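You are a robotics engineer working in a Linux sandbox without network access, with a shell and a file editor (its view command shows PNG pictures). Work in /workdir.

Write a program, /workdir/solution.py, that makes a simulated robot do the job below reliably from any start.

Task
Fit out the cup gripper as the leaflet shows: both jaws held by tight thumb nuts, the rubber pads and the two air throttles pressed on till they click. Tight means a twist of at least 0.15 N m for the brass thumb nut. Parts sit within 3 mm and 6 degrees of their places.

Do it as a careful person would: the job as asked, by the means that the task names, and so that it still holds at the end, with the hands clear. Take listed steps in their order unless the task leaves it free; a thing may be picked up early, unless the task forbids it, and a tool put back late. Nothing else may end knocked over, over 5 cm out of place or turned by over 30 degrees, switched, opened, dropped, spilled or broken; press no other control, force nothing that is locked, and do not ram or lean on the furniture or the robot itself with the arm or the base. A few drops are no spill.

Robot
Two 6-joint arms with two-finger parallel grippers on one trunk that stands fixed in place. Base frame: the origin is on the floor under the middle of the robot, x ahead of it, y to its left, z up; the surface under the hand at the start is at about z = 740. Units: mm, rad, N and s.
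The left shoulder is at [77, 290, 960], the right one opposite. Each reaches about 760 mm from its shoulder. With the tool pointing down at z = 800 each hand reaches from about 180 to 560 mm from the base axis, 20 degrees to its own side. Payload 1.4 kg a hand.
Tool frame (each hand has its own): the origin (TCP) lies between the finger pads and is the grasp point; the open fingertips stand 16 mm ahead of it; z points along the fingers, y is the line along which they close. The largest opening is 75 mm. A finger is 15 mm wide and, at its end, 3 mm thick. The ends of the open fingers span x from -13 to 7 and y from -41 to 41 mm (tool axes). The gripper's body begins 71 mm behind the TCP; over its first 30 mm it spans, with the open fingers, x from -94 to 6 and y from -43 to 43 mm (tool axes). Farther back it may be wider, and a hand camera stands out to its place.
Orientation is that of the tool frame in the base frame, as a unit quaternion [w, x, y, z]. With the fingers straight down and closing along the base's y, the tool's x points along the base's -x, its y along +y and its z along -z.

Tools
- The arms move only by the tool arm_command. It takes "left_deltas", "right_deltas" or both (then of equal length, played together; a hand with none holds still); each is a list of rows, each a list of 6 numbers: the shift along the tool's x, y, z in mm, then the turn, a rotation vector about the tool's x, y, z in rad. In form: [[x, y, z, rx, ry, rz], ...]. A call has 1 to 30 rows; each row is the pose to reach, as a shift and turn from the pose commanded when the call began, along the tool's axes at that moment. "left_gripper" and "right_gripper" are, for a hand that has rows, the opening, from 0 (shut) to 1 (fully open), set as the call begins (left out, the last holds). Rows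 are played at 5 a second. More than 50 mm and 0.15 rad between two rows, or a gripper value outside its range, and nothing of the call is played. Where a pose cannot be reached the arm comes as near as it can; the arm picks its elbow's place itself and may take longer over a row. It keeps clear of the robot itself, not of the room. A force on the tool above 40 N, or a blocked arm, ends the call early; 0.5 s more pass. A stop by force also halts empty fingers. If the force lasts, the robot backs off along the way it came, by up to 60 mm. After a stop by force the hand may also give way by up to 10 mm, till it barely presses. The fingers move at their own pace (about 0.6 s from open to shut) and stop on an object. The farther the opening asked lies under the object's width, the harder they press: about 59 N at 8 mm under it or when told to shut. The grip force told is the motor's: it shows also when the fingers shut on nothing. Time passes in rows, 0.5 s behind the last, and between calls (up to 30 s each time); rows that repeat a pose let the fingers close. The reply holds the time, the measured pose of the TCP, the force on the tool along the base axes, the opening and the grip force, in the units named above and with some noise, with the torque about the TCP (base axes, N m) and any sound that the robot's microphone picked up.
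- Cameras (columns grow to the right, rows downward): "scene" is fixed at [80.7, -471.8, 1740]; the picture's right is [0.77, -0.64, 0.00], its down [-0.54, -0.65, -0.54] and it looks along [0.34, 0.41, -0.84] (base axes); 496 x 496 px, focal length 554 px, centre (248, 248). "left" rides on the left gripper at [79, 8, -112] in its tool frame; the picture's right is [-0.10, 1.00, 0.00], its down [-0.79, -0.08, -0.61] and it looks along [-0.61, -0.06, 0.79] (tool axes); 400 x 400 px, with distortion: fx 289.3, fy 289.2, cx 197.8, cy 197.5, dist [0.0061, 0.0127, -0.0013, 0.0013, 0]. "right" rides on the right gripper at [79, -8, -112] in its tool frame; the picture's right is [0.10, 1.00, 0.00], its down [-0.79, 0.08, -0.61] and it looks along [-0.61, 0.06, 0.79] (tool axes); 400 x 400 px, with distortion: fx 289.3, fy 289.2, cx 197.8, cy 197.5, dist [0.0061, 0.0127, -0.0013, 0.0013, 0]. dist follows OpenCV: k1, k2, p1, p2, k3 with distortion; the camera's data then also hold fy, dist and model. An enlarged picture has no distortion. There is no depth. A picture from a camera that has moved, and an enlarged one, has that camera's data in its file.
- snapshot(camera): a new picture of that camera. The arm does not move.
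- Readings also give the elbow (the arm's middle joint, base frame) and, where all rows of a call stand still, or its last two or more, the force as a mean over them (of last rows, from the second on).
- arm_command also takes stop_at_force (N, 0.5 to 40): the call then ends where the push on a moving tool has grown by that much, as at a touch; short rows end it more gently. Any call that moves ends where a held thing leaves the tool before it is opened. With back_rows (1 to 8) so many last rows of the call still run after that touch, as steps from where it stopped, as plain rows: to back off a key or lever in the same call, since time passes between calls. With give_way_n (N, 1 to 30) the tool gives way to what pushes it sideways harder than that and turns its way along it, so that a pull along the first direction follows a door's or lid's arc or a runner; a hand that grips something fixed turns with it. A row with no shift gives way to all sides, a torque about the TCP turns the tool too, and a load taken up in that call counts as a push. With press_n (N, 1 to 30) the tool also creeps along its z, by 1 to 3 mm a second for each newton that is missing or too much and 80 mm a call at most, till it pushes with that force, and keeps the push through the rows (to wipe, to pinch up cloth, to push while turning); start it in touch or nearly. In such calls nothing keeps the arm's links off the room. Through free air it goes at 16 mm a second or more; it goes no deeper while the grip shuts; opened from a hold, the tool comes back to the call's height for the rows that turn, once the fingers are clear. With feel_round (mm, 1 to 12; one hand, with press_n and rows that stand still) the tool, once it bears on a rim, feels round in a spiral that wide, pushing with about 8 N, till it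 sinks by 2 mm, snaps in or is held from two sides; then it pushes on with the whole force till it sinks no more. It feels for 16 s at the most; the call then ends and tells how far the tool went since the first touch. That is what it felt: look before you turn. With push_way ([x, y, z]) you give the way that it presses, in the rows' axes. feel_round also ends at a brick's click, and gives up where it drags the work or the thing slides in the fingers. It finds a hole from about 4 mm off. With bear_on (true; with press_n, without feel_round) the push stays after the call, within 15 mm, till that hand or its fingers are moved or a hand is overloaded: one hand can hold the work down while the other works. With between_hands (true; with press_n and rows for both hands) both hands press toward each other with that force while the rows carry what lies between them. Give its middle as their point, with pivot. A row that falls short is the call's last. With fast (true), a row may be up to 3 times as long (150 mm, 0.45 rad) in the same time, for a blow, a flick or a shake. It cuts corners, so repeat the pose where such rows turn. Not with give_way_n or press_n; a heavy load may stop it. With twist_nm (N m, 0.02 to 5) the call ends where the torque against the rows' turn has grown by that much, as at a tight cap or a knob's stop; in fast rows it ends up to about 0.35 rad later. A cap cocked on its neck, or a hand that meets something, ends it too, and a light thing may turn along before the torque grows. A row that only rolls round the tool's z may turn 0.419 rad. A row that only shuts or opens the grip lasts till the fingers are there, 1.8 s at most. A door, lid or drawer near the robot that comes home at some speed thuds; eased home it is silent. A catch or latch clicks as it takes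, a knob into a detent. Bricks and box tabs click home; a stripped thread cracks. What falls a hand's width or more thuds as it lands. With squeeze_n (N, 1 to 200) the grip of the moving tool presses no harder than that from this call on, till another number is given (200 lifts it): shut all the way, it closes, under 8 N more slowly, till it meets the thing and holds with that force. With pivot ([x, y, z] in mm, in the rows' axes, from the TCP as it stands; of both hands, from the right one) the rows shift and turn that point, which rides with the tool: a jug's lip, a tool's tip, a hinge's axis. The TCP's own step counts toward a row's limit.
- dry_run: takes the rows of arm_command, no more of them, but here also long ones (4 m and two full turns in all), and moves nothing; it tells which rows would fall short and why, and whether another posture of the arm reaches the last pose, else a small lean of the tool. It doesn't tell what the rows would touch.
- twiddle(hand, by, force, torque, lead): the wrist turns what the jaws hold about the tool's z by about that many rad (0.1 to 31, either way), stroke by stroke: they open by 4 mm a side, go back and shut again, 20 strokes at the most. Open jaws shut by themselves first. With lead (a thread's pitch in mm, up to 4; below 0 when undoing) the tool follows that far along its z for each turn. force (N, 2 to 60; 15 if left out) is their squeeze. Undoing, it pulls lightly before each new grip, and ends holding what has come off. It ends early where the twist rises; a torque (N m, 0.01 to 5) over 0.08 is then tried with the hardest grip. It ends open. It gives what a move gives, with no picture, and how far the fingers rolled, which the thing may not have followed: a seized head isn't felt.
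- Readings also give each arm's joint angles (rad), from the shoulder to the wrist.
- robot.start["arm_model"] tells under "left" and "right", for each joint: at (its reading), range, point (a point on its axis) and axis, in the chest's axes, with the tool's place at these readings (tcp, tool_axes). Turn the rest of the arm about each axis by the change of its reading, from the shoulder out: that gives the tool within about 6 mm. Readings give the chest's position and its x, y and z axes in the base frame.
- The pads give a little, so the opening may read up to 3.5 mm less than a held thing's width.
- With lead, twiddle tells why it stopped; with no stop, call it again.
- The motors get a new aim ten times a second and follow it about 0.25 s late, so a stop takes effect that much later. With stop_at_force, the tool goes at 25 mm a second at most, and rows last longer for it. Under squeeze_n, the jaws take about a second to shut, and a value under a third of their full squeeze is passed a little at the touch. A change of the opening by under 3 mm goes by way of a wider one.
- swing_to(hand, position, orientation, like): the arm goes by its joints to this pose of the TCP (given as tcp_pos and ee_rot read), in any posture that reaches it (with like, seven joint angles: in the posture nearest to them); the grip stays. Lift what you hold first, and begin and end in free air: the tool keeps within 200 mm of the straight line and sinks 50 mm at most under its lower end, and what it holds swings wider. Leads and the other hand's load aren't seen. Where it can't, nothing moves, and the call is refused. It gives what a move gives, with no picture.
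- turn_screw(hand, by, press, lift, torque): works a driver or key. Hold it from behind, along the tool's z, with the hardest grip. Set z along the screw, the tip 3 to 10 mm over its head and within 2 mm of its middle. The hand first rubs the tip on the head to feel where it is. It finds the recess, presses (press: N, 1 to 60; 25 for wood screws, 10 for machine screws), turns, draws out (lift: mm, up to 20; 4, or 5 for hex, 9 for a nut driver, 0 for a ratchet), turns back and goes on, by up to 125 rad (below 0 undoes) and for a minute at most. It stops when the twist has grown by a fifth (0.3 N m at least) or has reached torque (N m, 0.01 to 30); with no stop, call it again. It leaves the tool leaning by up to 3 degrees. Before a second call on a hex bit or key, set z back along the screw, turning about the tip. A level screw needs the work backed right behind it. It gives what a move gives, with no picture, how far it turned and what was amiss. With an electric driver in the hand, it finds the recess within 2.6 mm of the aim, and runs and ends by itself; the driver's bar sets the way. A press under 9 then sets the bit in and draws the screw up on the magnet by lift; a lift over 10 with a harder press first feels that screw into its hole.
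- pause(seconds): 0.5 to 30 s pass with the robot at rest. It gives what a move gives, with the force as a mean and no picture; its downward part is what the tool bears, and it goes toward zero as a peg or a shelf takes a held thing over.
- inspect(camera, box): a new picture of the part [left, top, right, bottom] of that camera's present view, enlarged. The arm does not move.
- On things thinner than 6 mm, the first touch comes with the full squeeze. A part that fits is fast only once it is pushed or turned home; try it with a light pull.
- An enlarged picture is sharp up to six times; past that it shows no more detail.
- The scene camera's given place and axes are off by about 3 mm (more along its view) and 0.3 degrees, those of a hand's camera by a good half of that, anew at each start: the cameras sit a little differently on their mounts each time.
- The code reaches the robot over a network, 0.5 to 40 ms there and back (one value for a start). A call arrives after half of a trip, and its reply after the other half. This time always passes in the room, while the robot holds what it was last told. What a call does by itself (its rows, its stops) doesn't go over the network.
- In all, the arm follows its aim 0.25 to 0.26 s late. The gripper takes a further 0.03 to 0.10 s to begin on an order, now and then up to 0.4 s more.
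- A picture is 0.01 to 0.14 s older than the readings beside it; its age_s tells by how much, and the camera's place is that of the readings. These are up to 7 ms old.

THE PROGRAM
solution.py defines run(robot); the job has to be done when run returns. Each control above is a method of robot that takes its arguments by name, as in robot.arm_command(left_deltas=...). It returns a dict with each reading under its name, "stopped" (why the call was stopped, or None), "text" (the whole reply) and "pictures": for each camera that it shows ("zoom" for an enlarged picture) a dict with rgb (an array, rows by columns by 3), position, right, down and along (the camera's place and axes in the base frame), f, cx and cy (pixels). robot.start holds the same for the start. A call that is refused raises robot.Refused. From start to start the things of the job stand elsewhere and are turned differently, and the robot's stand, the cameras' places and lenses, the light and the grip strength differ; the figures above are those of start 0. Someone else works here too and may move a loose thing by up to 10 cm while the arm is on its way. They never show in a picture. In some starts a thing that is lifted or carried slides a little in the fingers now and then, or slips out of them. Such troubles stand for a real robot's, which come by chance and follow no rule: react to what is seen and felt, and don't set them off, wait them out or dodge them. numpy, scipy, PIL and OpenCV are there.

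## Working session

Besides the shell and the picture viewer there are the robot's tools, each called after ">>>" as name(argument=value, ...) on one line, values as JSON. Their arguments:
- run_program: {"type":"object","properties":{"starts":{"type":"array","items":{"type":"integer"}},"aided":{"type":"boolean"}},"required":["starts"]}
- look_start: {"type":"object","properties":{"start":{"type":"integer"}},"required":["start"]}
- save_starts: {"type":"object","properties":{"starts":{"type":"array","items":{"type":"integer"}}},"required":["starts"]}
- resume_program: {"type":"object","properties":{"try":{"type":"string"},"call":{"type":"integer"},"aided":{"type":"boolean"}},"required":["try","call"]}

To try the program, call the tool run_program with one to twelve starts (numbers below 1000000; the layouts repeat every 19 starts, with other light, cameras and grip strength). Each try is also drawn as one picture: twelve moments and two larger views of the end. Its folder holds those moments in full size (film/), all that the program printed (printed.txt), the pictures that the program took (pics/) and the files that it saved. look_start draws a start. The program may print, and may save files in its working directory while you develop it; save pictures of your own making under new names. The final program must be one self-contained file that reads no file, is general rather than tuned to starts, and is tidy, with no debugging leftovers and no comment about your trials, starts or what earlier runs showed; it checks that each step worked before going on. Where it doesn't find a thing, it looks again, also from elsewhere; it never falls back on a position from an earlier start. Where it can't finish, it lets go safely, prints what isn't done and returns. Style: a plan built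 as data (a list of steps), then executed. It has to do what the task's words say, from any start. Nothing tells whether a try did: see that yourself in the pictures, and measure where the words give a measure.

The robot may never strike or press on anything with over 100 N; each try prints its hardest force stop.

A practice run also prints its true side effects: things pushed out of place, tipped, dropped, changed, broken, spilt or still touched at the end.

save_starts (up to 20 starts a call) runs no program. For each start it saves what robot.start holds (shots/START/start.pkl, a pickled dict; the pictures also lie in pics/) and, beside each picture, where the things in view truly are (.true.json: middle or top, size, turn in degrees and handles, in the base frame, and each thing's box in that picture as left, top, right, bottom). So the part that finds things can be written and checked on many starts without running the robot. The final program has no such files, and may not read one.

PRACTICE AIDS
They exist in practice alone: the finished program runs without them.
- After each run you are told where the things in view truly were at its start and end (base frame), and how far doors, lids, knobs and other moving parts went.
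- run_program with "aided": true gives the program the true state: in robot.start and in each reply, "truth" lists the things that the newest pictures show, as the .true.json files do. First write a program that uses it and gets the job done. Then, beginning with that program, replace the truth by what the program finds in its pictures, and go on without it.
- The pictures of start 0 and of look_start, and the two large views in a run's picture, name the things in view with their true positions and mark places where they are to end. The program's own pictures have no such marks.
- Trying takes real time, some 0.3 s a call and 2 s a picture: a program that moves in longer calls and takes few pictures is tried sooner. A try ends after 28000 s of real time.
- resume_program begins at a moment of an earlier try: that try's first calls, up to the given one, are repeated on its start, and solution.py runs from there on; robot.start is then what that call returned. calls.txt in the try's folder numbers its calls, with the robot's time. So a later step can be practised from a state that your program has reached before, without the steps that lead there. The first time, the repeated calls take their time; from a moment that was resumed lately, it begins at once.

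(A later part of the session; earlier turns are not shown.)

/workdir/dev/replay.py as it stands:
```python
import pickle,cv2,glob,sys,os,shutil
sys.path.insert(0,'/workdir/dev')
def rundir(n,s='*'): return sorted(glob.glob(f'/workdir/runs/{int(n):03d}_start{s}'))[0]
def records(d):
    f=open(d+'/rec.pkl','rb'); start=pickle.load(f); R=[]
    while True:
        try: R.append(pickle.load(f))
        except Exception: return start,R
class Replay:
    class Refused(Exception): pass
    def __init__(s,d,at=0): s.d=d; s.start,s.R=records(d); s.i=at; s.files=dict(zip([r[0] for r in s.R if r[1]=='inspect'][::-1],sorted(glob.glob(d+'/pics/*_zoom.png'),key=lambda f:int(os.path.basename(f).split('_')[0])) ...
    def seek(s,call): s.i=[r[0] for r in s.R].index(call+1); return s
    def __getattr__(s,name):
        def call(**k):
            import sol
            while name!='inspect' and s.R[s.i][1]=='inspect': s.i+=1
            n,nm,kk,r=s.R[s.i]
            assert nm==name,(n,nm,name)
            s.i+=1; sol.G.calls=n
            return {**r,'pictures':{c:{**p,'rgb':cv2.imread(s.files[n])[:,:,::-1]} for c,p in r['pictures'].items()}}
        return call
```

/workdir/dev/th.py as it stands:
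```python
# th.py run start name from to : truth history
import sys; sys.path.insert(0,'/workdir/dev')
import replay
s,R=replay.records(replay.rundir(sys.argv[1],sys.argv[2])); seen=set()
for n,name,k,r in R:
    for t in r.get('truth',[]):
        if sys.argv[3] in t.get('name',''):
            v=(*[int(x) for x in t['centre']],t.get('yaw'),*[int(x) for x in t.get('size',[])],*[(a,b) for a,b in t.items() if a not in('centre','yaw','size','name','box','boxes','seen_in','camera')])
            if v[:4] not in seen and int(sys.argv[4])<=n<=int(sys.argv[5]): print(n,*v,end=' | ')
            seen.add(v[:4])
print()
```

```bash
cd /workdir && cat src/a_geometry.py src/d_arm.py
```

```text
"""Fits out the cup gripper: two jaws, two thumb nuts, four rubber pads, two air throttles.

Everything is found with the hand cameras, by matching the outlines of solid models to the
pictures. The fixture doubles as the target on which the arms' joint readings are corrected.
The job is the list PLAN at the end of this file; each step is checked before the next begins.
Poses are 4 x 4 matrices; units are mm, rad and N.
"""
import contextlib
import copy
import itertools
from collections import namedtuple

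import cv2
import numpy as np
from numpy.linalg import inv, norm
from scipy.ndimage import gaussian_filter1d
from scipy.optimize import least_squares
from scipy.spatial import ConvexHull
from scipy.spatial.transform import Rotation

TABLE = 740.0
X, Y, Z = range(3)
UP = np.array([0.0, 0.0, 1.0])


class Setback(Exception):
    """An action did not go as planned; the step may be tried again."""


class DeadEnd(Setback):
    """A setback that trying again is not likely to get round."""


# ---------------------------------------------------------------- poses

def unit(v):
    return v / (norm(v, axis=-1, keepdims=True) + 1e-12)


def dot(a, b):
    return (a * b).sum(-1)


def shift(x=0.0, y=0.0, z=0.0):
    offset = np.stack(np.broadcast_arrays(x, y, z), -1)
    pose = np.tile(np.eye(4), offset.shape[:-1] + (1, 1))
    pose[..., :3, 3] = offset
    return pose


def turn(axis, angle):
    pose = np.tile(np.eye(4), np.shape(angle) + (1, 1))
    i, j = (axis + 1) % 3, (axis + 2) % 3
    pose[..., i, i] = pose[..., j, j] = np.cos(angle)
    pose[..., j, i], pose[..., i, j] = np.sin(angle), -np.sin(angle)
    return pose


def make_pose(position, rotation):
    pose = shift(*position)
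    pose[:3, :3] = rotation.as_matrix()
    return pose


def from_row(row):
    """The pose of a shift and a rotation vector."""
    return make_pose(row[:3], Rotation.from_rotvec(row[3:]))


def to_row(pose):
    return np.concatenate([pose[..., :3, 3], Rotation.from_matrix(pose[..., :3, :3]).as_rotvec()], -1)


def apply(pose, points):
    return np.asarray(points, float) @ pose[:3, :3].T + pose[:3, 3]


def heading(pose):
    return np.arctan2(pose[1, 0], pose[0, 0])


def lean(pose):
    """The angle between a pose's z axis and the upright."""
    return np.arccos(np.clip(pose[2, 2], -1, 1))


# ---------------------------------------------------------------- solids

def silhouette(points, tangent, face, other_face, bevel, eye):
    """Outline points of rounded edges, their outward normals, and which of them show as outline."""
    sight = unit(points - eye)
    normal = unit(np.cross(tangent, sight))
    normal *= np.sign(dot(normal, face + other_face))[:, None]
    return points + bevel * normal, normal, dot(face, sight) * dot(other_face, sight) < 0


class Prism:
    """A convex solid between two polygons. Without a colour it only hides and blocks.

    `marks` tells how many outline points the edges get: of the top, the sides and the foot.
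    """

    def __init__(self, top, foot, colour=None, marks=(8, 4, 8), bevel=0.0):
        top, foot = np.array(top, float), np.array(foot, float)
        self.colour, self.bevel, self.corners = colour, bevel, np.vstack([top, foot])
        self.planes = np.unique(ConvexHull(self.corners).equations.round(6), axis=0)
        face = unit(np.cross(np.roll(top, -1, 0) - top, foot - top))
        face *= np.sign(dot(top - self.corners.mean(0), face))[:, None]
        before, up = np.roll(face, 1, 0), np.tile(UP, (len(top), 1))
        inward = -bevel * (face + before) / (1 + dot(face, before))[:, None]
        top, foot = top + inward - bevel * up, foot + inward + bevel * up
        counts = np.concatenate([np.broadcast_to(m, len(top)) for m in marks])
        edge = np.repeat(np.arange(len(counts)), counts)
        along = np.concatenate([(np.arange(n) + 0.5) / max(n, 1) for n in counts])
        start = np.vstack([top, foot, foot])[edge]
        end = np.vstack([np.roll(top, -1, 0), top, np.roll(foot, -1, 0)])[edge]
        self.edges = (start + (end - start) * along[:, None], unit(end - start),
                      np.vstack([face] * 3)[edge], np.vstack([up, before, -up])[edge])

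    def outline(self, eye):
        return silhouette(*self.edges, self.bevel, eye)

    def hides(self, eye, points, slack):
        rate = (points - eye) @ self.planes[:, :3].T + 1e-9
        cut = -(self.planes[:, :3] @ eye + self.planes[:, 3] + slack) / rate
        return np.where(rate < 0, cut, 0).max(1).clip(0) < np.where(rate > 0, cut, 1).min(1).clip(None, 1)

    def distance(self, points):
        return (points @ self.planes[:, :3].T + self.planes[:, 3]).max(1)


def slab(polygon, z0, z1, *args, **kwargs):
    return Prism([(*p, z1) for p in polygon], [(*p, z0) for p in polygon], *args, **kwargs)


def box(x0, x1, y0, y1, *args, **kwargs):
    return slab([(x0, y0), (x1, y0), (x1, y1), (x0, y1)], *args, **kwargs)


class Drum:
    """An upright cylinder. `shows` names its outlines: top, sides, foot, or a whole
    circle that shows from above (ring) or from below (bore)."""

    def __init__(self, x, y, radius, z0, z1, colour=None, shows='top sides', marks=16, bevel=0.0):
        self.axis, self.radius, self.z0, self.z1 = np.array([x, y], float), radius, z0, z1
        self.colour, self.shows, self.bevel = colour, shows, bevel
        angle = (np.arange(marks) + 0.5) * 2 * np.pi / marks
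        self.spokes = np.c_[np.cos(angle), np.sin(angle), np.zeros(marks)]
        self.corners = np.vstack([(x, y, z) + radius * self.spokes[::marks // 8] for z in (z0, z1)])

    def outline(self, eye):
        ring, tangent = (self.radius - self.bevel) * self.spokes, np.cross(UP, self.spokes)
        low, high = np.r_[self.axis, self.z0 + self.bevel], np.r_[self.axis, self.z1 - self.bevel]
        found = []
        if self.shows in ('ring', 'bore'):
            found.append(silhouette(high + ring, tangent, self.spokes, self.spokes, 0, eye)[:2]
                         + (np.full(len(ring), self.shows == 'ring' or unit(eye)[Z] < -0.15),))
        if 'top' in self.shows:
            found.append(silhouette(high + ring, tangent, self.spokes, UP, self.bevel, eye))
        if 'foot' in self.shows:
            found.append(silhouette(low + ring, tangent, self.spokes, -UP, self.bevel, eye))
        if 'sides' in self.shows:
            dx, dy = eye[:2] - self.axis
            count = len(ring) // 4
            line = low + (high - low) * ((np.arange(count) + 0.5) / count)[:, None]
            for side in (1, -1):
                angle = np.arctan2(dy, dx) + side * np.arccos(min(1, self.radius / np.hypot(dx, dy)))
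                normal = np.tile([np.cos(angle), np.sin(angle), 0], (count, 1))
                found.append((line + self.radius * normal, normal, np.full(count, np.hypot(dx, dy) > self.radius)))
        return [np.concatenate(column) for column in zip(*found)]

    def hides(self, eye, points, slack):
        if self.z1 - self.z0 <= 2 * slack:
            return np.zeros(len(points), bool)
        ray, start = points - eye + 1e-9, eye[:2] - self.axis
        a, b = dot(ray[:, :2], ray[:, :2]), ray[:, :2] @ start
        root = np.sqrt(np.maximum(b * b - a * (start @ start - (self.radius - slack) ** 2), 0))
        cuts = np.sort([(z - eye[2]) / ray[:, 2] for z in (self.z0 + slack, self.z1 - slack)], 0)
        return np.maximum((-b - root) / a, cuts[0]).clip(0) < np.minimum((root - b) / a, cuts[1]).clip(None, 1)

    def distance(self, points):
        return np.maximum(norm(points[:, :2] - self.axis, axis=1) - self.radius,
                          np.maximum(points[:, 2] - self.z1, self.z0 - points[:, 2]))


class Thing:
    """Solids at a pose in the room."""

    def __init__(self, solids, pose, kind=None):
        self.solids, self.pose, self.kind = solids, pose, kind
        self.corners = np.vstack([solid.corners for solid in solids])
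        self.middle = (self.corners.min(0) + self.corners.max(0)) / 2
        self.radius = norm(self.corners - self.middle, axis=1).max()

    @property
    def centre(self):
        return apply(self.pose, self.middle)

    @property
    def points(self):
        return apply(self.pose, self.corners)

    @property
    def height(self):
        return np.ptp(self.points[:, Z])

    def outline(self, eye):
        """Outline points that show against the rest of the thing, their normals and colours."""
        eye = apply(inv(self.pose), eye)
        found = []
        for index, solid in enumerate(self.solids):
            if solid.colour:
                points, normals, shows = solid.outline(eye)
                found.append((points[shows], normals[shows], np.full(shows.sum(), index)))
        points, normals, owner = (np.concatenate(column) for column in zip(*found))
        colours = np.array([solid.colour or '' for solid in self.solids])[owner]
        beyond, free = 2 * (points + 0.8 * normals) - eye, np.ones(len(points), bool)
        for index, solid in enumerate(self.solids):
            alike = (colours == solid.colour) & (colours != 'any')
            free &= ~solid.hides(eye, np.where(alike[:, None], beyond, points), 0.6) | (owner == index)
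        return apply(self.pose, points[free]), normals[free] @ self.pose[:3, :3].T, colours[free]

    def hides(self, eye, points, slack=0.0):
        hidden = norm(np.cross(unit(points - eye), self.centre - eye), axis=1) < self.radius - slack
        if hidden.any():
            back = inv(self.pose)
            eye, points = apply(back, eye), apply(back, points[hidden])
            hidden[hidden] = np.any([solid.hides(eye, points, slack) for solid in self.solids], 0)
        return hidden

    def distance(self, points, enough=40.0):
        """How far points (in an array of any shape) are from the thing, told up to `enough`."""
        result = np.full(points.shape[:-1], enough)
        low, high = self.points.min(0) - enough, self.points.max(0) + enough
        near = ((points > low) & (points < high)).all(-1)
        if near.any():
            local = apply(inv(self.pose), points[near])
            result[near] = np.min([solid.distance(local) for solid in self.solids], 0).clip(None, enough)
        return result


# ---------------------------------------------------------------- an arm

DOWN = turn(Y, np.pi)
PINCH = shift(0.5, 0, 9.5)                  # the middle of the fingertips' faces, in the tool frame
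UPPER_ARM, FOREARM, FOREARM_BEND = 264.0, np.hypot(245, 60), np.arctan2(60, 245)
LINKS = (shift(20), shift(z=UPPER_ARM) @ turn(Y, -np.pi / 2), shift(245, 0, 60), shift(74), np.eye(4),
         shift(166.3, 0, -44) @ turn(Y, np.pi / 2))
JOINT_AXES = (Z, Y, Y, Y, Z, X)
LOWEST = np.array([-1.9, -1.4, 0.50, -1.50, -1.50, -2.03])
HIGHEST = np.array([1.9, 1.95, 2.85, 1.50, 1.50, 2.03])
RESERVE = np.array([0.3, 0.2, 0.12, 0.05, 0.08, 0.08])      # plans keep this far from the joints' ends
STIFFNESS = np.array([80e3, 80e3, 80e3, 10e3, 10e3, 10e3])  # N mm per rad
SHAKE = np.array([0.004, 0.012, -0.012, 0.012, 0.005, 0.005])
FADING = np.outer([1, -0.83, 0.67, -0.54, 0.42, -0.33, 0.25, -0.17, 0], SHAKE)
CRUISE = TABLE + 150                        # the fingertips travel at this height or above it
FULL_OPENING = 75.0


def stance(x, y, z, yaw, tilt):
    """The hand with its fingertips at a point, leaning by `tilt` so that it points along `yaw`."""
    return shift(x, y, z) @ turn(Z, yaw) @ turn(Y, -tilt) @ DOWN @ inv(PINCH)


class Arm:
    """One arm with its gripper and camera. Poses given to it and by it are true ones."""

    def __init__(self, robot, side):
        self.robot, self.side, self.reply = robot, side, robot.start
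        self.sign = 1 if side == 'left' else -1
        self.base = np.round(robot.start['chest position']) + (60, 300 * self.sign, 0)
        self.aim = self.reading             # what the robot was last told, in terms of its readings
        self.adrift = True                  # whether the robot's own aim may differ from that
        self.offsets = np.zeros(6)          # true joint angles less their readings
        self.skew = np.eye(4)               # the error that is left near the present work
        self.snags = []                     # the joint angles at which it has been stopped
        self.opening = FULL_OPENING
        self.clicked = False                # whether the part last handled was heard to click on
        self.held = None                    # the part in the hand, with its pose in the tool frame
        self.span = 0.0                     # how wide that part is between the fingers
        picture = robot.start['pictures'][side]
        axes = Rotation.from_matrix(np.transpose([picture[key] for key in ('right', 'down', 'along')]))
        self.mount = inv(self.reading) @ make_pose(picture['position'], axes)
        self.mount_known = False
        self.lens = picture

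    def read(self, name):
        return np.array(self.reply[f'{self.side}_{name}'])

    @property
    def reading(self):
        return make_pose(self.read('tcp_pos'), Rotation.from_quat(np.roll(self.read('ee_rot'), -1)))

    @property
    def pose(self):
        return self.true(self.reading)

    @property
    def hand(self):
        return Thing(hand_solids(max(self.read('width'), self.span + 1 if self.held else 0)), self.pose)

    @property
    def empty(self):
        return self.read('width') < 4

    @property
    def load(self):
        """The part in the hand, with its pose in the room."""
        return Thing(self.held.solids, self.pose @ self.held.pose, self.held.kind)

    def listen(self, reply):
        sounds = str(reply.get('heard', ''))
        if sounds: note('HEARD', sounds)  #DBG
        if 'snap' in sounds or 'pop' in sounds:
            self.clicked = sounds.rfind('snap') > sounds.rfind('pop')

    # kinematics

    def frames(self, angles):
        """The frame of each joint, and last that of the tool."""
        frames = [shift(*self.base)]
        for axis, angle, link in zip(JOINT_AXES, np.moveaxis(angles, -1, 0), LINKS):
            frames.append(frames[-1] @ turn(axis, angle) @ link)
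        return frames

    def solve(self, pose):
        """Joint angles for poses. Beyond the arm's reach the elbow's angle is out of its range."""
        wrist = shift(*-self.base) @ pose @ inv(LINKS[-1])
        swing = np.arctan2(wrist[..., Y, 3], wrist[..., X, 3])
        wrist = turn(Z, -swing) @ wrist
        pitch = np.arctan2(-wrist[..., Z, X], wrist[..., X, X])
        out, high = wrist[..., X, 3] - 20 - 74 * np.cos(pitch), wrist[..., Z, 3] + 74 * np.sin(pitch)
        cosine = (out ** 2 + high ** 2 - UPPER_ARM ** 2 - FOREARM ** 2) / (2 * UPPER_ARM * FOREARM)
        bend = np.arccos(np.clip(cosine, -1, np.cos(LOWEST[2] - FOREARM_BEND)))
        shoulder = np.arctan2(out, high) - np.arctan2(FOREARM * np.sin(bend), UPPER_ARM + FOREARM * np.cos(bend))
        elbow = bend + FOREARM_BEND
        return np.stack([swing, shoulder, elbow - (cosine - np.cos(bend)), pitch - shoulder - elbow + np.pi / 2,
                         np.arcsin(np.clip(wrist[..., Y, X], -1, 1)),
                         np.arctan2(-wrist[..., Y, Z], wrist[..., Y, Y])], -1)

    def true(self, reading):
        return self.skew @ self.frames(self.solve(reading) + self.offsets)[-1]

    def angles(self, pose):
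        """The joint readings at which the hand truly is at a pose."""
        return self.solve(inv(self.skew) @ pose) - self.offsets

    def room(self, pose):
        """How far each joint is from the end of what plans may use of it."""
        angles = self.angles(pose)
        return np.minimum(angles - LOWEST, HIGHEST - angles) - RESERVE

    def strain(self, pose):
        """How awkward poses are for the arm; 100 and more where it does not get there."""
        room, angles = self.room(pose), self.angles(pose)
        short = -room.min(-1)
        cost = np.exp(-room.clip(0) / 0.15) @ (1, 1, 4, 1, 1, 1) + 0.3 * (angles[..., 4:] ** 2).sum(-1)
        cost += sum(10 * np.exp(-(norm(angles - snag, axis=-1) / 0.3) ** 2) for snag in self.snags)
        return cost + np.where(short > 0, 100 + 100 * short, 0)

    def raised(self, pose, height):
        """A pose lifted, and drawn toward the shoulder as far as the arm's length asks."""
        inward = unit((self.base - pose[:3, 3])[:2])
        poses = shift(*np.outer(inward, np.arange(0, 150, 3)), height) @ pose
        return poses[np.argmax(self.room(poses)[:, 2] > -0.03)]

    def backed(self, pose, height):
        """A pose drawn off what is between the fingers: upward, or along them where one is over the other."""
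        bank = pose[Z, Y]
        way = height * unit(UP - bank * pose[:3, Y] - 2 * abs(bank) * pose[:3, Z])
        return self.raised(shift(*way[:2]) @ pose, way[Z])

    def pressing(self, pose, force):
        """The joint aims at which the soft arm, held at a pose, presses with a force."""
        angles = self.angles(pose)
        frames = self.frames(angles)
        tip = (frames[-1] @ PINCH)[:3, 3]
        levers = [np.cross(frame[:3, axis], tip - frame[:3, 3]) for frame, axis in zip(frames, JOINT_AXES)]
        return angles + np.dot(levers, force) / STIFFNESS

    def route(self, poses):
        """Joint angles, closely spaced, along arcs about the shoulder from the aim through poses."""
        marks = []
        for pose in (self.true(self.aim), *poses):
            x, y, z = (pose @ PINCH)[:3, 3] - self.base
            swing = np.arctan2(y, x)
            attitude = Rotation.from_matrix((turn(Z, -swing) @ pose @ DOWN)[:3, :3])
            marks.append([swing, np.hypot(x, y), z, *attitude.as_euler('ZYX')])
        dense = np.vstack([np.linspace(a, b, 60) for a, b in zip(marks, marks[1:])])
        dense = gaussian_filter1d(np.pad(dense, ((20, 20), (0, 0)), 'edge'), 5, 0, mode='nearest')
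        swing, out, z, yaw, pitch, bank = dense.T
        return self.angles(shift(*self.base) @ turn(Z, swing) @ shift(out, 0, z) @ turn(Z, yaw)
                           @ turn(Y, pitch) @ turn(X, bank) @ DOWN @ inv(PINCH)).clip(LOWEST, HIGHEST)

    def lengths(self, angles):
        """The steps between joint aims, in rows."""
        poses = self.frames(angles)[-1]
        steps = to_row(inv(poses[:-1]) @ poses[1:])
        return np.maximum(norm(steps[:, :3], axis=1) / 42, norm(steps[:, 3:], axis=1) / 0.135)

    def paced(self, angles, pace):
        """Picks rows from a dense route so that the arm starts and stops gently."""
        effort = np.maximum(self.lengths(angles), np.abs(np.diff(angles[:, :4], axis=0)).max(1) / 0.12) / pace
        done = np.r_[0, np.cumsum(effort + 1e-9)]
        count = int(np.ceil(done[-1] + min(2.0, 1.5 * done[-1])))
        speed = np.minimum(np.minimum(np.arange(count), np.arange(count)[::-1]) + 0.5, 2)
        marks = done[-1] * np.cumsum(speed) / speed.sum()
        return np.column_stack([np.interp(marks, done, column) for column in angles.T])

    # motion

    def play(self, angles, **options):
        """Sends rows of joint aims to the robot, split where they would be too long."""
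        angles = np.vstack([self.solve(self.aim), angles]).clip(LOWEST, HIGHEST)
        pieces = 1 + self.lengths(angles) // (3 if options.get('fast') else 1.05)
        poses = self.frames(np.vstack([np.linspace(a, b, int(count) + 1)[1:]
                                       for a, b, count in zip(angles, angles[1:], pieces)]))[-1]
        for first in range(0, len(poses), 30):
            chunk = poses[first:first + 30]
            self.reply = self.robot.arm_command(**options, **{
                f'{self.side}_deltas': to_row(inv(self.aim) @ chunk).tolist(),
                f'{self.side}_gripper': self.opening / FULL_OPENING})
            self.aim = chunk[-1]
            self.listen(self.reply)
            trouble = self.reply['stopped'] or next((key for key in self.reply if 'out of reach' in key), None)
            if trouble:
                note('trouble', trouble, self.reply.get(trouble), self.read('force'), self.read('joint angles'))  #DBG
                self.aim, self.adrift = self.reading, True
                if 'left the tool' not in trouble:
                    self.snags.append(self.solve(self.aim))
                raise Setback(trouble)

    def move(self, *poses, pace=1.0, settle=False, wait=False, **options):
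        """Moves through poses. To settle, it ends with a fading shake that frees sticking joints."""
        angles = self.paced(self.route(poses), pace)
        self.play(np.vstack([angles, angles[-1] + FADING[:len(FADING) * settle], *[angles[-1]] * wait]), **options)

    def aloft(self, pose):
        level = (pose @ PINCH)[Z, 3]
        if self.held:
            level = min(level, apply(pose, self.held.points)[:, Z].min() + 20)
        return self.raised(pose, max(0.0, CRUISE - level))

    def travel(self, pose, **options):
        """Moves to a pose by way of the free air above the work."""
        if self.adrift:
            self.move(self.aloft(self.pose))
            turned = np.roll(Rotation.from_matrix(self.aim[:3, :3]).as_quat(), 1)
            self.reply = self.robot.swing_to(hand=self.side, position=self.aim[:3, 3].tolist(),
                                             orientation=turned.tolist(), like=self.read('joint angles').tolist())
            self.adrift = False
        self.skew = np.eye(4)
        self.move(self.aloft(self.true(self.aim)), self.aloft(pose), pose, **options)

    def grip(self, opening):
        self.opening = opening
        self.rest()

    def rest(self):
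        self.play([self.solve(self.aim)])

    def park(self):
        aside = stance(290, 440 * self.sign, TABLE + 210, 0.55 * self.sign, 0.1)
        if norm((self.pose - aside)[:3, 3]) > 30:
            self.travel(aside)

    # camera

    def look(self, points=None, margin=0.0):
        """Takes a picture; with points, one that is enlarged to hold them and a margin round them."""
        lens = View(self.lens, self.pose @ self.mount)
        half, middle = lens.size / 2, np.full(2, lens.size / 2)
        if points is not None:
            pixels = lens.pixels(points).clip(0, lens.size)
            extra = margin * lens.focal / norm(points.mean(0) - lens.eye)
            half = np.clip(np.ptp(pixels, axis=0).max() / 2 + extra, lens.size / 12, half)
            middle = np.clip((pixels.min(0) + pixels.max(0)) / 2, half, lens.size - half)
        reply = self.robot.inspect(camera=self.side, box=np.r_[middle - half, middle + half].tolist())
        self.listen(reply)
        return View(reply['pictures']['zoom'], self.pose @ self.mount)

    def find_fingers(self):
        """Learns how the camera sits on the hand from how the fingers show in its picture."""
        if self.mount_known:
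            return
        found = match([self.look()], [self.hand], [], (3, 3, 3, 0.004, 0.004, 0.004), 6)
        note('fingers', self.side, found.quality, to_row(inv(self.pose) @ found.motion @ self.pose))  #DBG
        if found.quality > 0.6:
            self.mount = inv(self.pose) @ inv(found.motion) @ self.pose @ self.mount
            self.mount_known = True
```

```bash
cd /workdir && cat dev/ev.sh dev/n.sh dev/sum.sh dev/hooks.py dev/x_slip.py; dev/ev.sh 26 6 'SETBACK|found rubber|leg|DROP|seated|on seat' 540 840 | cut -c1-230 | head -60
```

```text
#!/bin/bash
# ev.sh run start regex [from to]
awk -v a=${4:-0} -v b=${5:-99999} '{c=substr($1,2)+0} c>=a&&c<=b' /workdir/runs/$(printf %03d $1)_start$2/notes.txt | grep -E "$3" | grep -v "on purpose" | sed -E "s/\('carry_out', [0-9]+\), //; s/\('([a-z_]+)', [0-9]+\),?/\1/g; s/; the commanded pose is now the measured one//; s/ +/ /g; s/\[ /[/g; s/([0-9]{2})\.[0-9]*/\1/g; s/([0-9]\.[0-9][0-9])[0-9]+/\1/g" | cut -c1-${W:-170}
#!/bin/bash
# n.sh run start from to [exclude regex]
awk -v a=$3 -v b=$4 '{c=substr($1,2)+0} c>=a&&c<=b' /workdir/runs/$(printf %03d $1)_start$2/notes.txt | grep -vE "${5:-^$}" | sed -E 's/ +/ /g; s/\[ /[/g; s/([0-9]\.[0-9])[0-9]([] ])/\1\2/3g' | cut -c1-200
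#!/bin/bash
# sum.sh run [regex]
for d in /workdir/runs/$(printf %03d $1)_*; do echo "== $(basename $d)"; grep CHECKPOINT $d/notes.txt | grep -v near | sed -E 's/\[([0-9]+) ([0-9]+)s\] CHECKPOINT (begin )?(.)[a-z]* ?(.?)[a-z]* ?(.?).*/\4\5\6@\1:\2/' | tr '\n' ' '; echo; grep -E "${2:-SETBACK|Error|trouble|twists|cpu}" $d/notes.txt | cut -c1-230; grep HEARD $d/notes.txt | sed -E 's/\[([0-9]+) .*HEARD /\1:/' | tr '\n' ' '; echo; done


# ======== development hooks ========
import pickle, os, time, traceback, io, re
np.set_printoptions(precision=2, suppress=True, linewidth=220)
SC = np.array([1, 1, 1, 1e3, 1e3, 1e3])
class G: real = {}; calls = 0; clock = 0; log = None; rec = None; nsk = 0; sketch = True; out = '.'
def note(*a):
    if G.log is None: G.log = open(G.out + '/notes.txt', 'w')
    print(f'[{G.calls} {G.clock:.0f}s]', *[round(float(x), 3) if isinstance(x, (float, np.floating)) else x for x in a], file=G.log, flush=True)
def sounds(arm): return {k: v for k, v in arm.reply.items() if not re.match('left_|right_|chest|left joints|right joints|pictures|text|truth|clock|stop', k)}
def sketch(views, things, screens, motion, hits, row):
    if not G.sketch: return
    moved = [Thing(t.solids, motion @ t.pose) for t in things]; ims = []
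    for v in views:
        im = cv2.resize((255 * (v.image / 255.) ** 0.7).astype(np.uint8), None, fx=1.5, fy=1.5, interpolation=cv2.INTER_CUBIC)
        s = max(2, 0.3 * v.focal / norm(moved[0].centre - v.eye))
        P, n, d, w = find_edges(v, moved, screens, s); uv = v.pixels(P); r = d - dot(uv, n)
        for p, ri, wi in zip(uv, r, w): cv2.circle(im, tuple(np.round(((p + .5) * 1.5 - .5) * 16).astype(int).tolist()), 18, (0, 255, 0) if abs(ri) < .6 * s and wi > .15 else (255, 0, 255), -1, cv2.LINE_AA, 4)
        im = np.ascontiguousarray(im[::-1, ::-1])
        cv2.putText(im, f'{G.calls} q{sum(hits) / max(len(hits), 20):.2f} n{len(hits)} {(row * SC).round(1).tolist()}', (4, 20), 0, .55, (0, 255, 255), 1); ims.append(im)
    os.makedirs(G.out + '/sk', exist_ok=True); G.nsk += 1
    cv2.imwrite(f'{G.out}/sk/{G.calls:04d}_{G.nsk:04d}.jpg', np.hstack(ims)[:, :, ::-1])
class Tap:
    def __init__(s, robot):
        s.r = robot; s.start = robot.start; s.Refused = robot.Refused; G.rec = open('rec.pkl', 'wb'); pickle.dump(dict(robot.start), G.rec)
    def __getattr__(s, name):
        def call(**k):
            t = time.time(); r = getattr(s.r, name)(**k); G.real[name] = G.real.get(name, 0) + time.time() - t; G.calls += 1; G.clock = r.get('clock', G.clock)
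            pickle.dump((G.calls, name, k, {**r, 'pictures': {c: {a: b for a, b in p.items() if a != 'rgb'} for c, p in r.get('pictures', {}).items()}}), G.rec); G.rec.flush()
            return r
        return call
class Pk(pickle.Pickler):
    def persistent_id(s, o):
        if type(o).__name__ in ('Tap', 'Replay'): return 'robot'
        if isinstance(o, Kind): return 'kind:' + o.name
        if type(o).__name__ == 'function' and globals().get(o.__name__) is o: return 'cls:' + o.__name__
        if isinstance(o, type) and globals().get(o.__name__) is o and o.__module__ == Thing.__module__: return 'cls:' + o.__name__
def unpk(path, robot):
    class U(pickle.Unpickler):
        def persistent_load(s, i): return robot if i == 'robot' else next(k for k in KINDS if k.name == i[5:]) if i[:5] == 'kind:' else globals()[i[4:]]
    return U(open(path, 'rb')).load()
def obs(arm, part):
    with open(G.out + '/obs.pkl', 'ab') as f: pickle.dump((G.calls, arm.sign, arm.solve(arm.reading), part.kind.name, apply(inv(arm.pose), part.centre), part.middle[2]), f)
_match, _vinit = match, View.__init__
def _v(s, picture, pose): _vinit(s, picture, pose); s.call = G.calls
View.__init__ = _v
def match(views, things, screens, spread, reach, frame=None, *start):
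    sk, G.sketch = G.sketch, G.sketch and not start
    m = _match(views, things, screens, spread, reach, frame, *start); G.sketch = sk
    if start:
        if m.quality > G.q + .02: note('search', G.q, '->', m.quality); G.q = m.quality; sketch(views, things, screens, m.motion, [m.quality] * max(20, m.count), np.zeros(6))
    else: G.q = m.quality
    if G.rec and not start:
        nm = lambda t: (next((k.name for k in KINDS if k.solids is t.solids), None) or (t.kind.name if t.kind else 'fixture' if len(t.solids) > 12 else round(2 * (t.solids[1].corners[0, 1] - FINGER[0, 2]), 2)), t.pose)
        with open('matches.pkl', 'ab') as f: pickle.dump(dict(views=[(v.call, v.focal, v.middle, v.axes, v.eye) for v in views], things=[nm(t) for t in things], screens=[nm(t) for t in screens], spread=spread, reach=reach, frame=frame, m=tuple(m), by=[f.name for f in traceback.extract_stack()[-5:-1]]), f)
    return m
def checkpoint(bench, tag, **k):
    note('CHECKPOINT', tag); os.makedirs(G.out + '/ck', exist_ok=True)
    try: Pk(open(f'{G.out}/ck/{G.calls}.pkl', 'wb')).dump(dict(bench=bench, tag=tag, **k))
    except Exception as e: note('no checkpoint', repr(e))
_run = run
def run(robot):
    t = time.process_time()
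    try: (globals().get('experiment') or _run)(Tap(robot))
    except Exception: note(traceback.format_exc()); print(traceback.format_exc()[-100:])
    note('cpu', time.process_time() - t, {k: round(v) for k, v in G.real.items()})


def nut_only(bench, step, seat):
    if step.name not in bench.fitted:
        bench.fitted[step.name] = start_nut(bench, step, seat)
    bench.fast += [bench.fitted[step.jaw]]


DROPS = dict(jaw=1, nut=1, pad=2, throttle=1)
def experiment(robot):
    rng = np.random.default_rng(int(abs(robot.start['left_force'][0] * 1000 + robot.start['right_force'][1] * 77700 + robot.start['left_tcp_pos'][0] * 10)))
    bench = Bench(robot, PLAN); todo = [0]; _travel = Arm.travel
    def travel(arm, pose, **k):
        if not (arm.held and todo[0] and lean(arm.load.pose) < .2 and not arm.adrift and rng.random() < .85): return _travel(arm, pose, **k)
        todo[0] -= 1; arm.skew = np.eye(4)
        rows = arm.paced(arm.route([arm.aloft(arm.true(arm.aim)), arm.aloft(pose), pose]), 1.0); n = int(rng.integers(3, max(4, len(rows) - 2)))
        arm.play(rows[:n]); at = arm.load.centre; arm.opening = arm.span + 5
        try: arm.play(rows[n - 1:n + 2])
        except Setback: pass
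        arm.grip(0.0)
        T = [t for t in robot.snapshot(camera='scene').get('truth', []) if arm.held.kind.name.split()[-1] in t.get('name', '')]
        note('DROP', arm.held.kind.name, n, len(rows), at.round(), [(t['name'][:4], t['centre'], t['yaw'], t['tilt']) for t in T], 'fixture', bench.fixture.pose[:2, 3].round())
        raise Setback('dropped on purpose')
    Arm.travel = travel
    if persist(robot, bench, lambda again: bench.survey()):
        for step in PLAN:
            if step.name.split()[-1] not in DROPS or 'outer' in step.name or (step.jaw and step.jaw not in bench.fitted): continue
            todo[0] = DROPS[step.name.split()[-1]]
            if step.kind is NUT: step = step._replace(skill=nut_only)
            if not persist(robot, bench, lambda again: carry_out(bench, step, again)):
                print('FAILED', step.name); persist(robot, bench, lambda again: free_hands(bench))
    checkpoint(bench, 'end')
[587 915s] SETBACK the rubber pad does not go on [press_on bring]
[600 935s] on seat None
[604 942s] leg rubber pad [1.31 3.07] 1.31 left tilt 0.4 at [0. 0. 15] 19 from [334 -49 740] -0.95 0.00 to [521 77 819] -0.49 0.00 True
[667 1048s] SETBACK the rubber pad does not go on [press_on bring]
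[680 1068s] on seat None
[684 1076s] leg rubber pad [1.31 3.06] 1.31 left tilt 0.4 at [0. 0. 15] 19 from [335 -48 740] -0.97 0.00 to [521 77 819] -0.49 0.00 True
[748 1187s] SETBACK the rubber pad does not go on [press_on bring]
[761 1206s] on seat None
[765 1215s] leg rubber pad [1.31 3.07] 1.31 left tilt 0.4 at [0. 0. 15] 19 from [334 -50 740] -0.95 0.00 to [521 77 819] -0.49 0.00 True
[824 1316s] SETBACK the rubber pad does not go on [press_on bring]
[826 1323s] SETBACK stopped in row 12 (left hand): the held thing left the tool [set_down travel travel move play]
[835 1332s] on seat None
[839 1340s] found rubber pad [363 -147 741] 0.33 lean 1.52
```

```bash
cd /workdir && dev/n.sh 26 6 440 590 'bearings|held|search' | cut -c1-180 | head -70; python3 dev/th.py 26 6 'rubber pad' 500 610 | head -20
```

```text
[441 692s] lower 3.0 3.5 [-0.36 1.05 0.0 5.0 3.9 4.6] F [2.4 2.6 3.8]
[443 692s] sight [0.06 0. 0.61 4.9 -19.2 3.7] F [2.4 2.6 3.8]
[444 695s] lower 0 6.5 [-0.23 0.52 -1.0 1.4 2.0 -2.0] F [1. -0.5 6.1]
[445 696s] lower 0 9.5 [-0.42 -0.01 -1.6 0.6 6.5 -4.5] F [-1.1 -1.4 9.1]
[446 698s] lower 0 12.5 [-1.59 0.58 -2.3 -0.4 6.3 -0.3] F [-3.9 -1.1 12.2]
[447 699s] lower 0 15.5 [-1.97 0.3 -2.63 0.4 8.5 -2.5] F [0.9 -0.1 15.4]
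[448 701s] lower 0 16.0 [-2.64 -0.46 -3.3 -1.2 10.8 -2.9] F [-4.8 -2.1 15.4]
[449 705s] lower 0 0.0 [1.23 0.06 0.0 2.9 -0.1 -1.6] F [-1.8 -1.9 -0.5]
[453 707s] seated [0.59 0.12 -0.5 10.3 0.5 -0.1]
[453 707s] CHECKPOINT begin left inner pad
[457 715s] leg rubber pad [1.25 177.98] 1.252 left tilt 0.4 at [0. 0. 15.5] 19.8 from [496.0 346.1 740.2] 0.063 0.026 to [521.7 77.8 819.9] -0.493 0.003 True
[459 717s] pick 0 miss [-3.19 1. -39.93] part [494.4 347.1 737.6 0.0 0.0 0.0]
[461 721s] pick 1 miss [0.28 -0.79 3.0] part [493.9 346.2 738.9 0.0 0.0 0.0]
[463 724s] pick 2 miss [0.98 0.24 2.8] part [493.8 346.1 739.2 0.0 0.0 0.0]
[465 726s] pick 3 miss [0.9 -0.1 1.4] part [493.75 346.22 739.0 0.0 0.0 0.0]
[466 727s] gripped 18.1 57.5
[470 732s] HEARD thud
[472 733s] DROP rubber pad 8 13 [529. 204. 891.] [('rubb', [550.0, 6.0, 758.0], -177.0, 90), ('rubb', [533.0, 187.0, 752.0], 6.0, 0), ('rubb', [525.0, -23.0, 833.0], -151.0, 0), ('
[472 733s] SETBACK dropped on purpose [('carry_out', 1643), ('press_on', 1457), ('bring', 1400), ('travel', 1743)]
[476 737s] CHECKPOINT begin left inner pad
[479 739s] on seat None
[482 744s] found rubber pad [528.38 204.46 749.4] -0.002 lean 0.019
[492 760s] leg rubber pad [1.26 9.26] 1.259 left tilt 0.4 at [0. 0. 15.5] 19.8 from [528.4 204.6 740.2] -0.174 0.023 to [521.7 77.8 819.9] -0.493 0.003 True
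[494 773s] pick 0 miss [-1.88 0.66 -39.6] part [527.7 203.8 737.6 0.0 0.0 -0.2 ]
[496 776s] pick 1 miss [0.94 -0.98 3.4] part [527.0 202.8 738.8 0.0 0.0 -0.2 ]
[498 779s] pick 2 miss [1.24 0.3 0.95] part [526.7 202.2 738.3 0.0 0.0 -0.2 ]
[499 780s] gripped 18.2 56.9
[505 785s] DROP rubber pad 4 9 [525. 203. 877.] [('rubb', [550.0, 6.0, 758.0], -177.0, 90), ('rubb', [530.0, 188.0, 752.0], 6.0, 0), ('rubb', [525.0, -23.0, 833.0], -151.0, 0), ('r
[505 785s] SETBACK dropped on purpose [('carry_out', 1643), ('press_on', 1457), ('bring', 1400), ('travel', 1743)]
[509 788s] CHECKPOINT begin left inner pad
[512 791s] on seat None
[515 795s] found rubber pad [525.98 204.66 749.1 ] -0.0 lean 0.019
[527 812s] leg rubber pad [1.26 9.02] 1.2 left tilt 0.4 at [0. 0. 15.5] 19.8 from [526.2 205.2 740.1] -0.183 0.021 to [521.7 77.8 819.9] -0.493 0.003 True
[529 825s] pick 0 miss [-1.38 1.47 -38.3] part [524.9 204.6 737.6 0.0 0.0 -0.1]
[531 828s] pick 1 miss [0.68 -0.4 3.84] part [524.4 204.1 739.1 0.0 0.0 -0.1]
[533 831s] pick 2 miss [0.41 -0.5 -0.53] part [524.2 202.8 738.5 0.0 0.0 -0.2 ]
[534 832s] gripped 18.2 56.8
[539 836s] sight [-0.6 -0.22 32.53 1.4 -8.8 1.6] F [4.2 -3.2 0.7]
[542 840s] sight [0.13 -0.54 20.1 -0.1 0.0 -0.3] F [-0.8 0.6 -0.2]
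[543 845s] lower 3.0 3.5 [0.14 0.16 12.4 -0.5 -8.5 3.0] F [1. 0. 8.3]
[545 845s] sight [0.54 -0.79 14.3 12.7 3.5 -9.3] F [1. 0. 8.3]
[546 850s] lower 3.0 3.5 [1.34 -1.19 14.3 -5.0 -15.6 1.5] F [0.7 -0.7 7.6]
[548 850s] sight [1.45 -0.66 14.2 -4.6 -8.9 3.1 ] F [0.7 -0.7 7.6]
[549 857s] lower 3.0 3.5 [2.8 -0.19 14.15 -0.9 -20.4 1.4] F [0.8 0.2 7.7]
[551 857s] sight [2.32 -0.09 14.1 -1.5 -12.4 2.8 ] F [0.8 0.2 7.7]
[554 860s] sight [0.05 0.97 23.5 3.4 -0.1 4.4] F [-5.6 2.8 -0.8]
[557 864s] sight [-0.38 -0.91 19.3 -2.7 4.7 1.4] F [0.5 -0.3 0.2]
[558 870s] lower 3.0 3.5 [1.03 -0.6 12.67 -0.0 -11.6 1.2] F [2.4 -1.7 7.3]
[560 870s] sight [1.1 0.28 14.14 -1.7 -11.2 4.3] F [2.4 -1.7 7.3]
[561 875s] lower 3.0 3.5 [1.1 0.48 13.32 0.1 -15.2 0.3 ] F [-2.1 1.8 6.5]
[563 875s] sight [1.61 -0.58 14.1 3.4 -13.3 -2.4] F [-2.1 1.8 6.5]
[564 882s] lower 3.0 3.5 [2.03 -1.2 14.3 -3.41 -19.7 -2.2] F [0.2 0.7 9.3]
[566 882s] sight [1.97 -0.53 14.0 -2.1 -19.3 -2.8] F [0.2 0.7 9.3]
[569 886s] sight [-0.07 -0.41 25.2 -0.8 -5.6 -4.0] F [-0.9 0.6 -0.2]
[572 890s] sight [0.05 -0.31 22.2 2. -1.0 2.4] F [-0.4 0.5 0. ]
[573 895s] lower 3.0 3.5 [-0.92 -1.11 12.2 -0.2 -6.2 -0.4 ] F [-1.6 0.5 8.1]
[575 895s] sight [-0.48 -0.33 14.0 1.9 -9.3 -0.3] F [-1.6 0.5 8.1]
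[576 901s] lower 3.0 3.5 [1.25 0.45 14.2 0.3 -13.7 3.3] F [0.7 -0.3 6.9]
[578 901s] sight [1.42 -0.47 14.0 0.2 -13.7 1.6 ] F [0.7 -0.3 6.9]
[579 907s] lower 3.0 3.5 [1.45 -0.11 13.9 0.6 -14.0 -0.7] F [-1.5 0.4 7.3]
[581 907s] sight [1.4 0.48 14.1 -2.52 -11.1 3.4] F [-1.5 0.4 7.3]
[584 911s] sight [-1.01 0.73 24.5 -2.4 1.7 4.9] F [0. 0.6 -0.8]
[587 915s] sight [-0.23 -0.4 21.32 2.3 -3.3 2.6] F [-1.7 -0.4 -0.3]
[587 915s] SETBACK the rubber pad does not go on [('carry_out', 1643), ('press_on', 1457), ('bring', 1407)]
```

```bash
cd /workdir && cat dev/sk.py | head -30; python3 dev/sk.py 4 380 26:6:p463,p465,p531,p533,p515,p482,p523,p524
```

```text
#!/usr/bin/env python3
# sk.py ncol size item... ; item = run:start:call[:k] (sketch) or run:start:pCALL (plain picture)
import sys,glob,cv2,numpy as np
sys.path.insert(0,'/workdir/dev')
from util import mont
from replay import rundir,Replay
ims=[];lab=[]
for it in sys.argv[3:]:
    r,s,cs,*k=it.split(':'); d='/tmp' if r=='t' else rundir(r,s)
    for c in cs.split(','):
        if c[0]=='p':
            FL=Replay(d).files; a,_,b=c[1:].partition('-')
            for n in range(int(a),int(b or a)+1):
                for f in [f for k_,f in FL.items() if k_==n]: ims.append((255*(cv2.imread(f)[::-1,::-1,::-1]/255.)**.75).astype(np.uint8)); lab.append(f'{s}:{n}')
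        else:
            F=sorted(glob.glob(f'{d}/sk/{int(c):04d}_*.jpg'))
            for f in ([F[int(k[0])]] if k else F):
                im=cv2.imread(f)[:,:,::-1]
                for j in range(im.shape[1]//600): ims.append(im[:,600*j:600*j+600]); lab.append('')
mont(ims,int(sys.argv[1]),int(sys.argv[2]),'/tmp/a.png',lab); print(len(ims))
8
```

View /tmp/a.png

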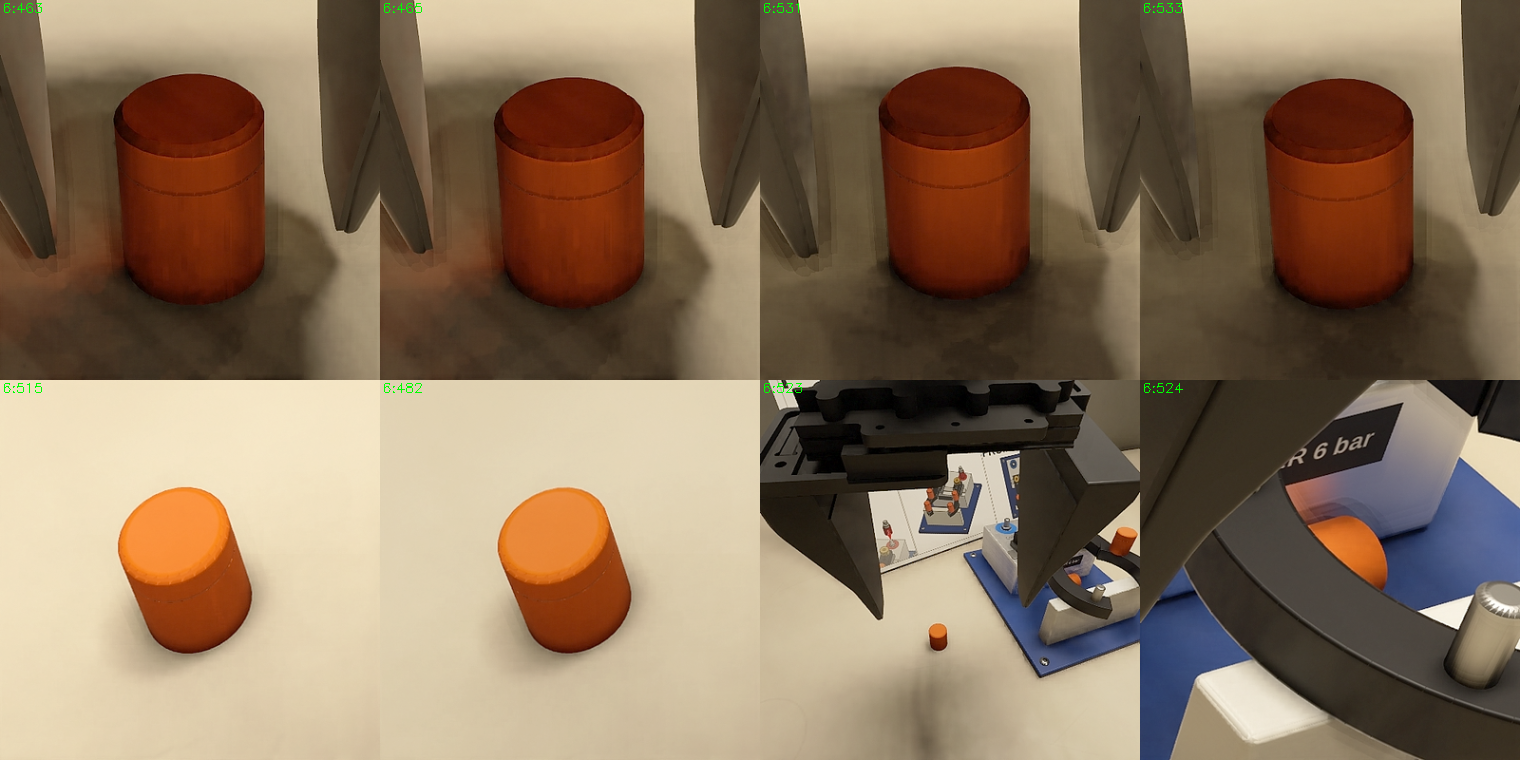

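```bash
cd /workdir && python3 dev/sk.py 3 500 26:6:542:0 26:6:p542 26:6:545:0 26:6:p545; dev/n.sh 26 6 536 546 | cut -c1-150; dev/ev.sh 26 6 'seated|GAP|CHECK|SETB|HEARD' 0 460
```

```text
6
[536 833s] held 0.26 0.688 [0.41 0.1 0.5 18.4 -22.0 -12.3]
[539 836s] bearings 0.7 751 [0.11 -0.66 0.9] [-1.9 1.3 0.8]
[539 836s] held 0.583 0.615 [0.01 0.01 0.0 0.0 -0.0 -0.0]
[539 836s] sight [-0.6 -0.22 32.53 1.4 -8.8 1.6] F [4.2 -3.2 0.7]
[542 840s] bearings 0.74 713 [-0.17 0.5 -0.2] [1.7 0.9 0.3]
[542 840s] held 0.604 0.615 [-0.01 0.01 -0. 0.0 0.1 -0.0]
[542 840s] sight [0.13 -0.54 20.1 -0.1 0.0 -0.3] F [-0.8 0.6 -0.2]
[543 845s] lower 3.0 3.5 [0.14 0.16 12.4 -0.5 -8.5 3.0] F [1. 0. 8.3]
[545 845s] bearings 0.75 696 [0.09 1.1 -1.9] [2.2 1.9 1.5]
[545 845s] held 0.625 0.708 [-0.07 0.08 -0.0 14.3 14.9 -10.9]
[545 845s] sight [0.54 -0.79 14.3 12.7 3.5 -9.3] F [1. 0. 8.3]
[546 850s] lower 3.0 3.5 [1.34 -1.19 14.3 -5.0 -15.6 1.5] F [0.7 -0.7 7.6]
[53 50s] CHECKPOINT begin left jaw
[69 76s] HEARD thud
[75 80s] CHECKPOINT begin left jaw
[109 132s] seated [-0.26 0.2 0. 1.56 2.96 -3.11]
[109 132s] CHECKPOINT begin right jaw
[127 152s] CHECKPOINT begin right jaw
[155 236s] SETBACK stopped in row 8 (left hand): the held thing left the tool [seat_jaw bring fetch set_down travel travel move play]
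[159 239s] CHECKPOINT begin right jaw
[218 355s] seated [0.05 -0.37 -0.11 -2.63 1.85 -0.7 ]
[218 355s] CHECKPOINT begin left thumb nut
[235 385s] HEARD thud
[241 390s] CHECKPOINT begin left thumb nut
[286 463s] CHECKPOINT begin right thumb nut
[300 488s] HEARD thud
[306 492s] CHECKPOINT begin right thumb nut
[357 573s] CHECKPOINT begin right inner pad
[375 594s] CHECKPOINT begin right inner pad
[400 626s] CHECKPOINT begin right inner pad
[422 663s] HEARD snap
[427 667s] SETBACK the cup gripper does not show as it should [press_on leave take_bearings]
[431 672s] CHECKPOINT begin right inner pad
[453 707s] seated [0.59 0.12 -0.55 10 0.51 -0.13]
[453 707s] CHECKPOINT begin left inner pad
```

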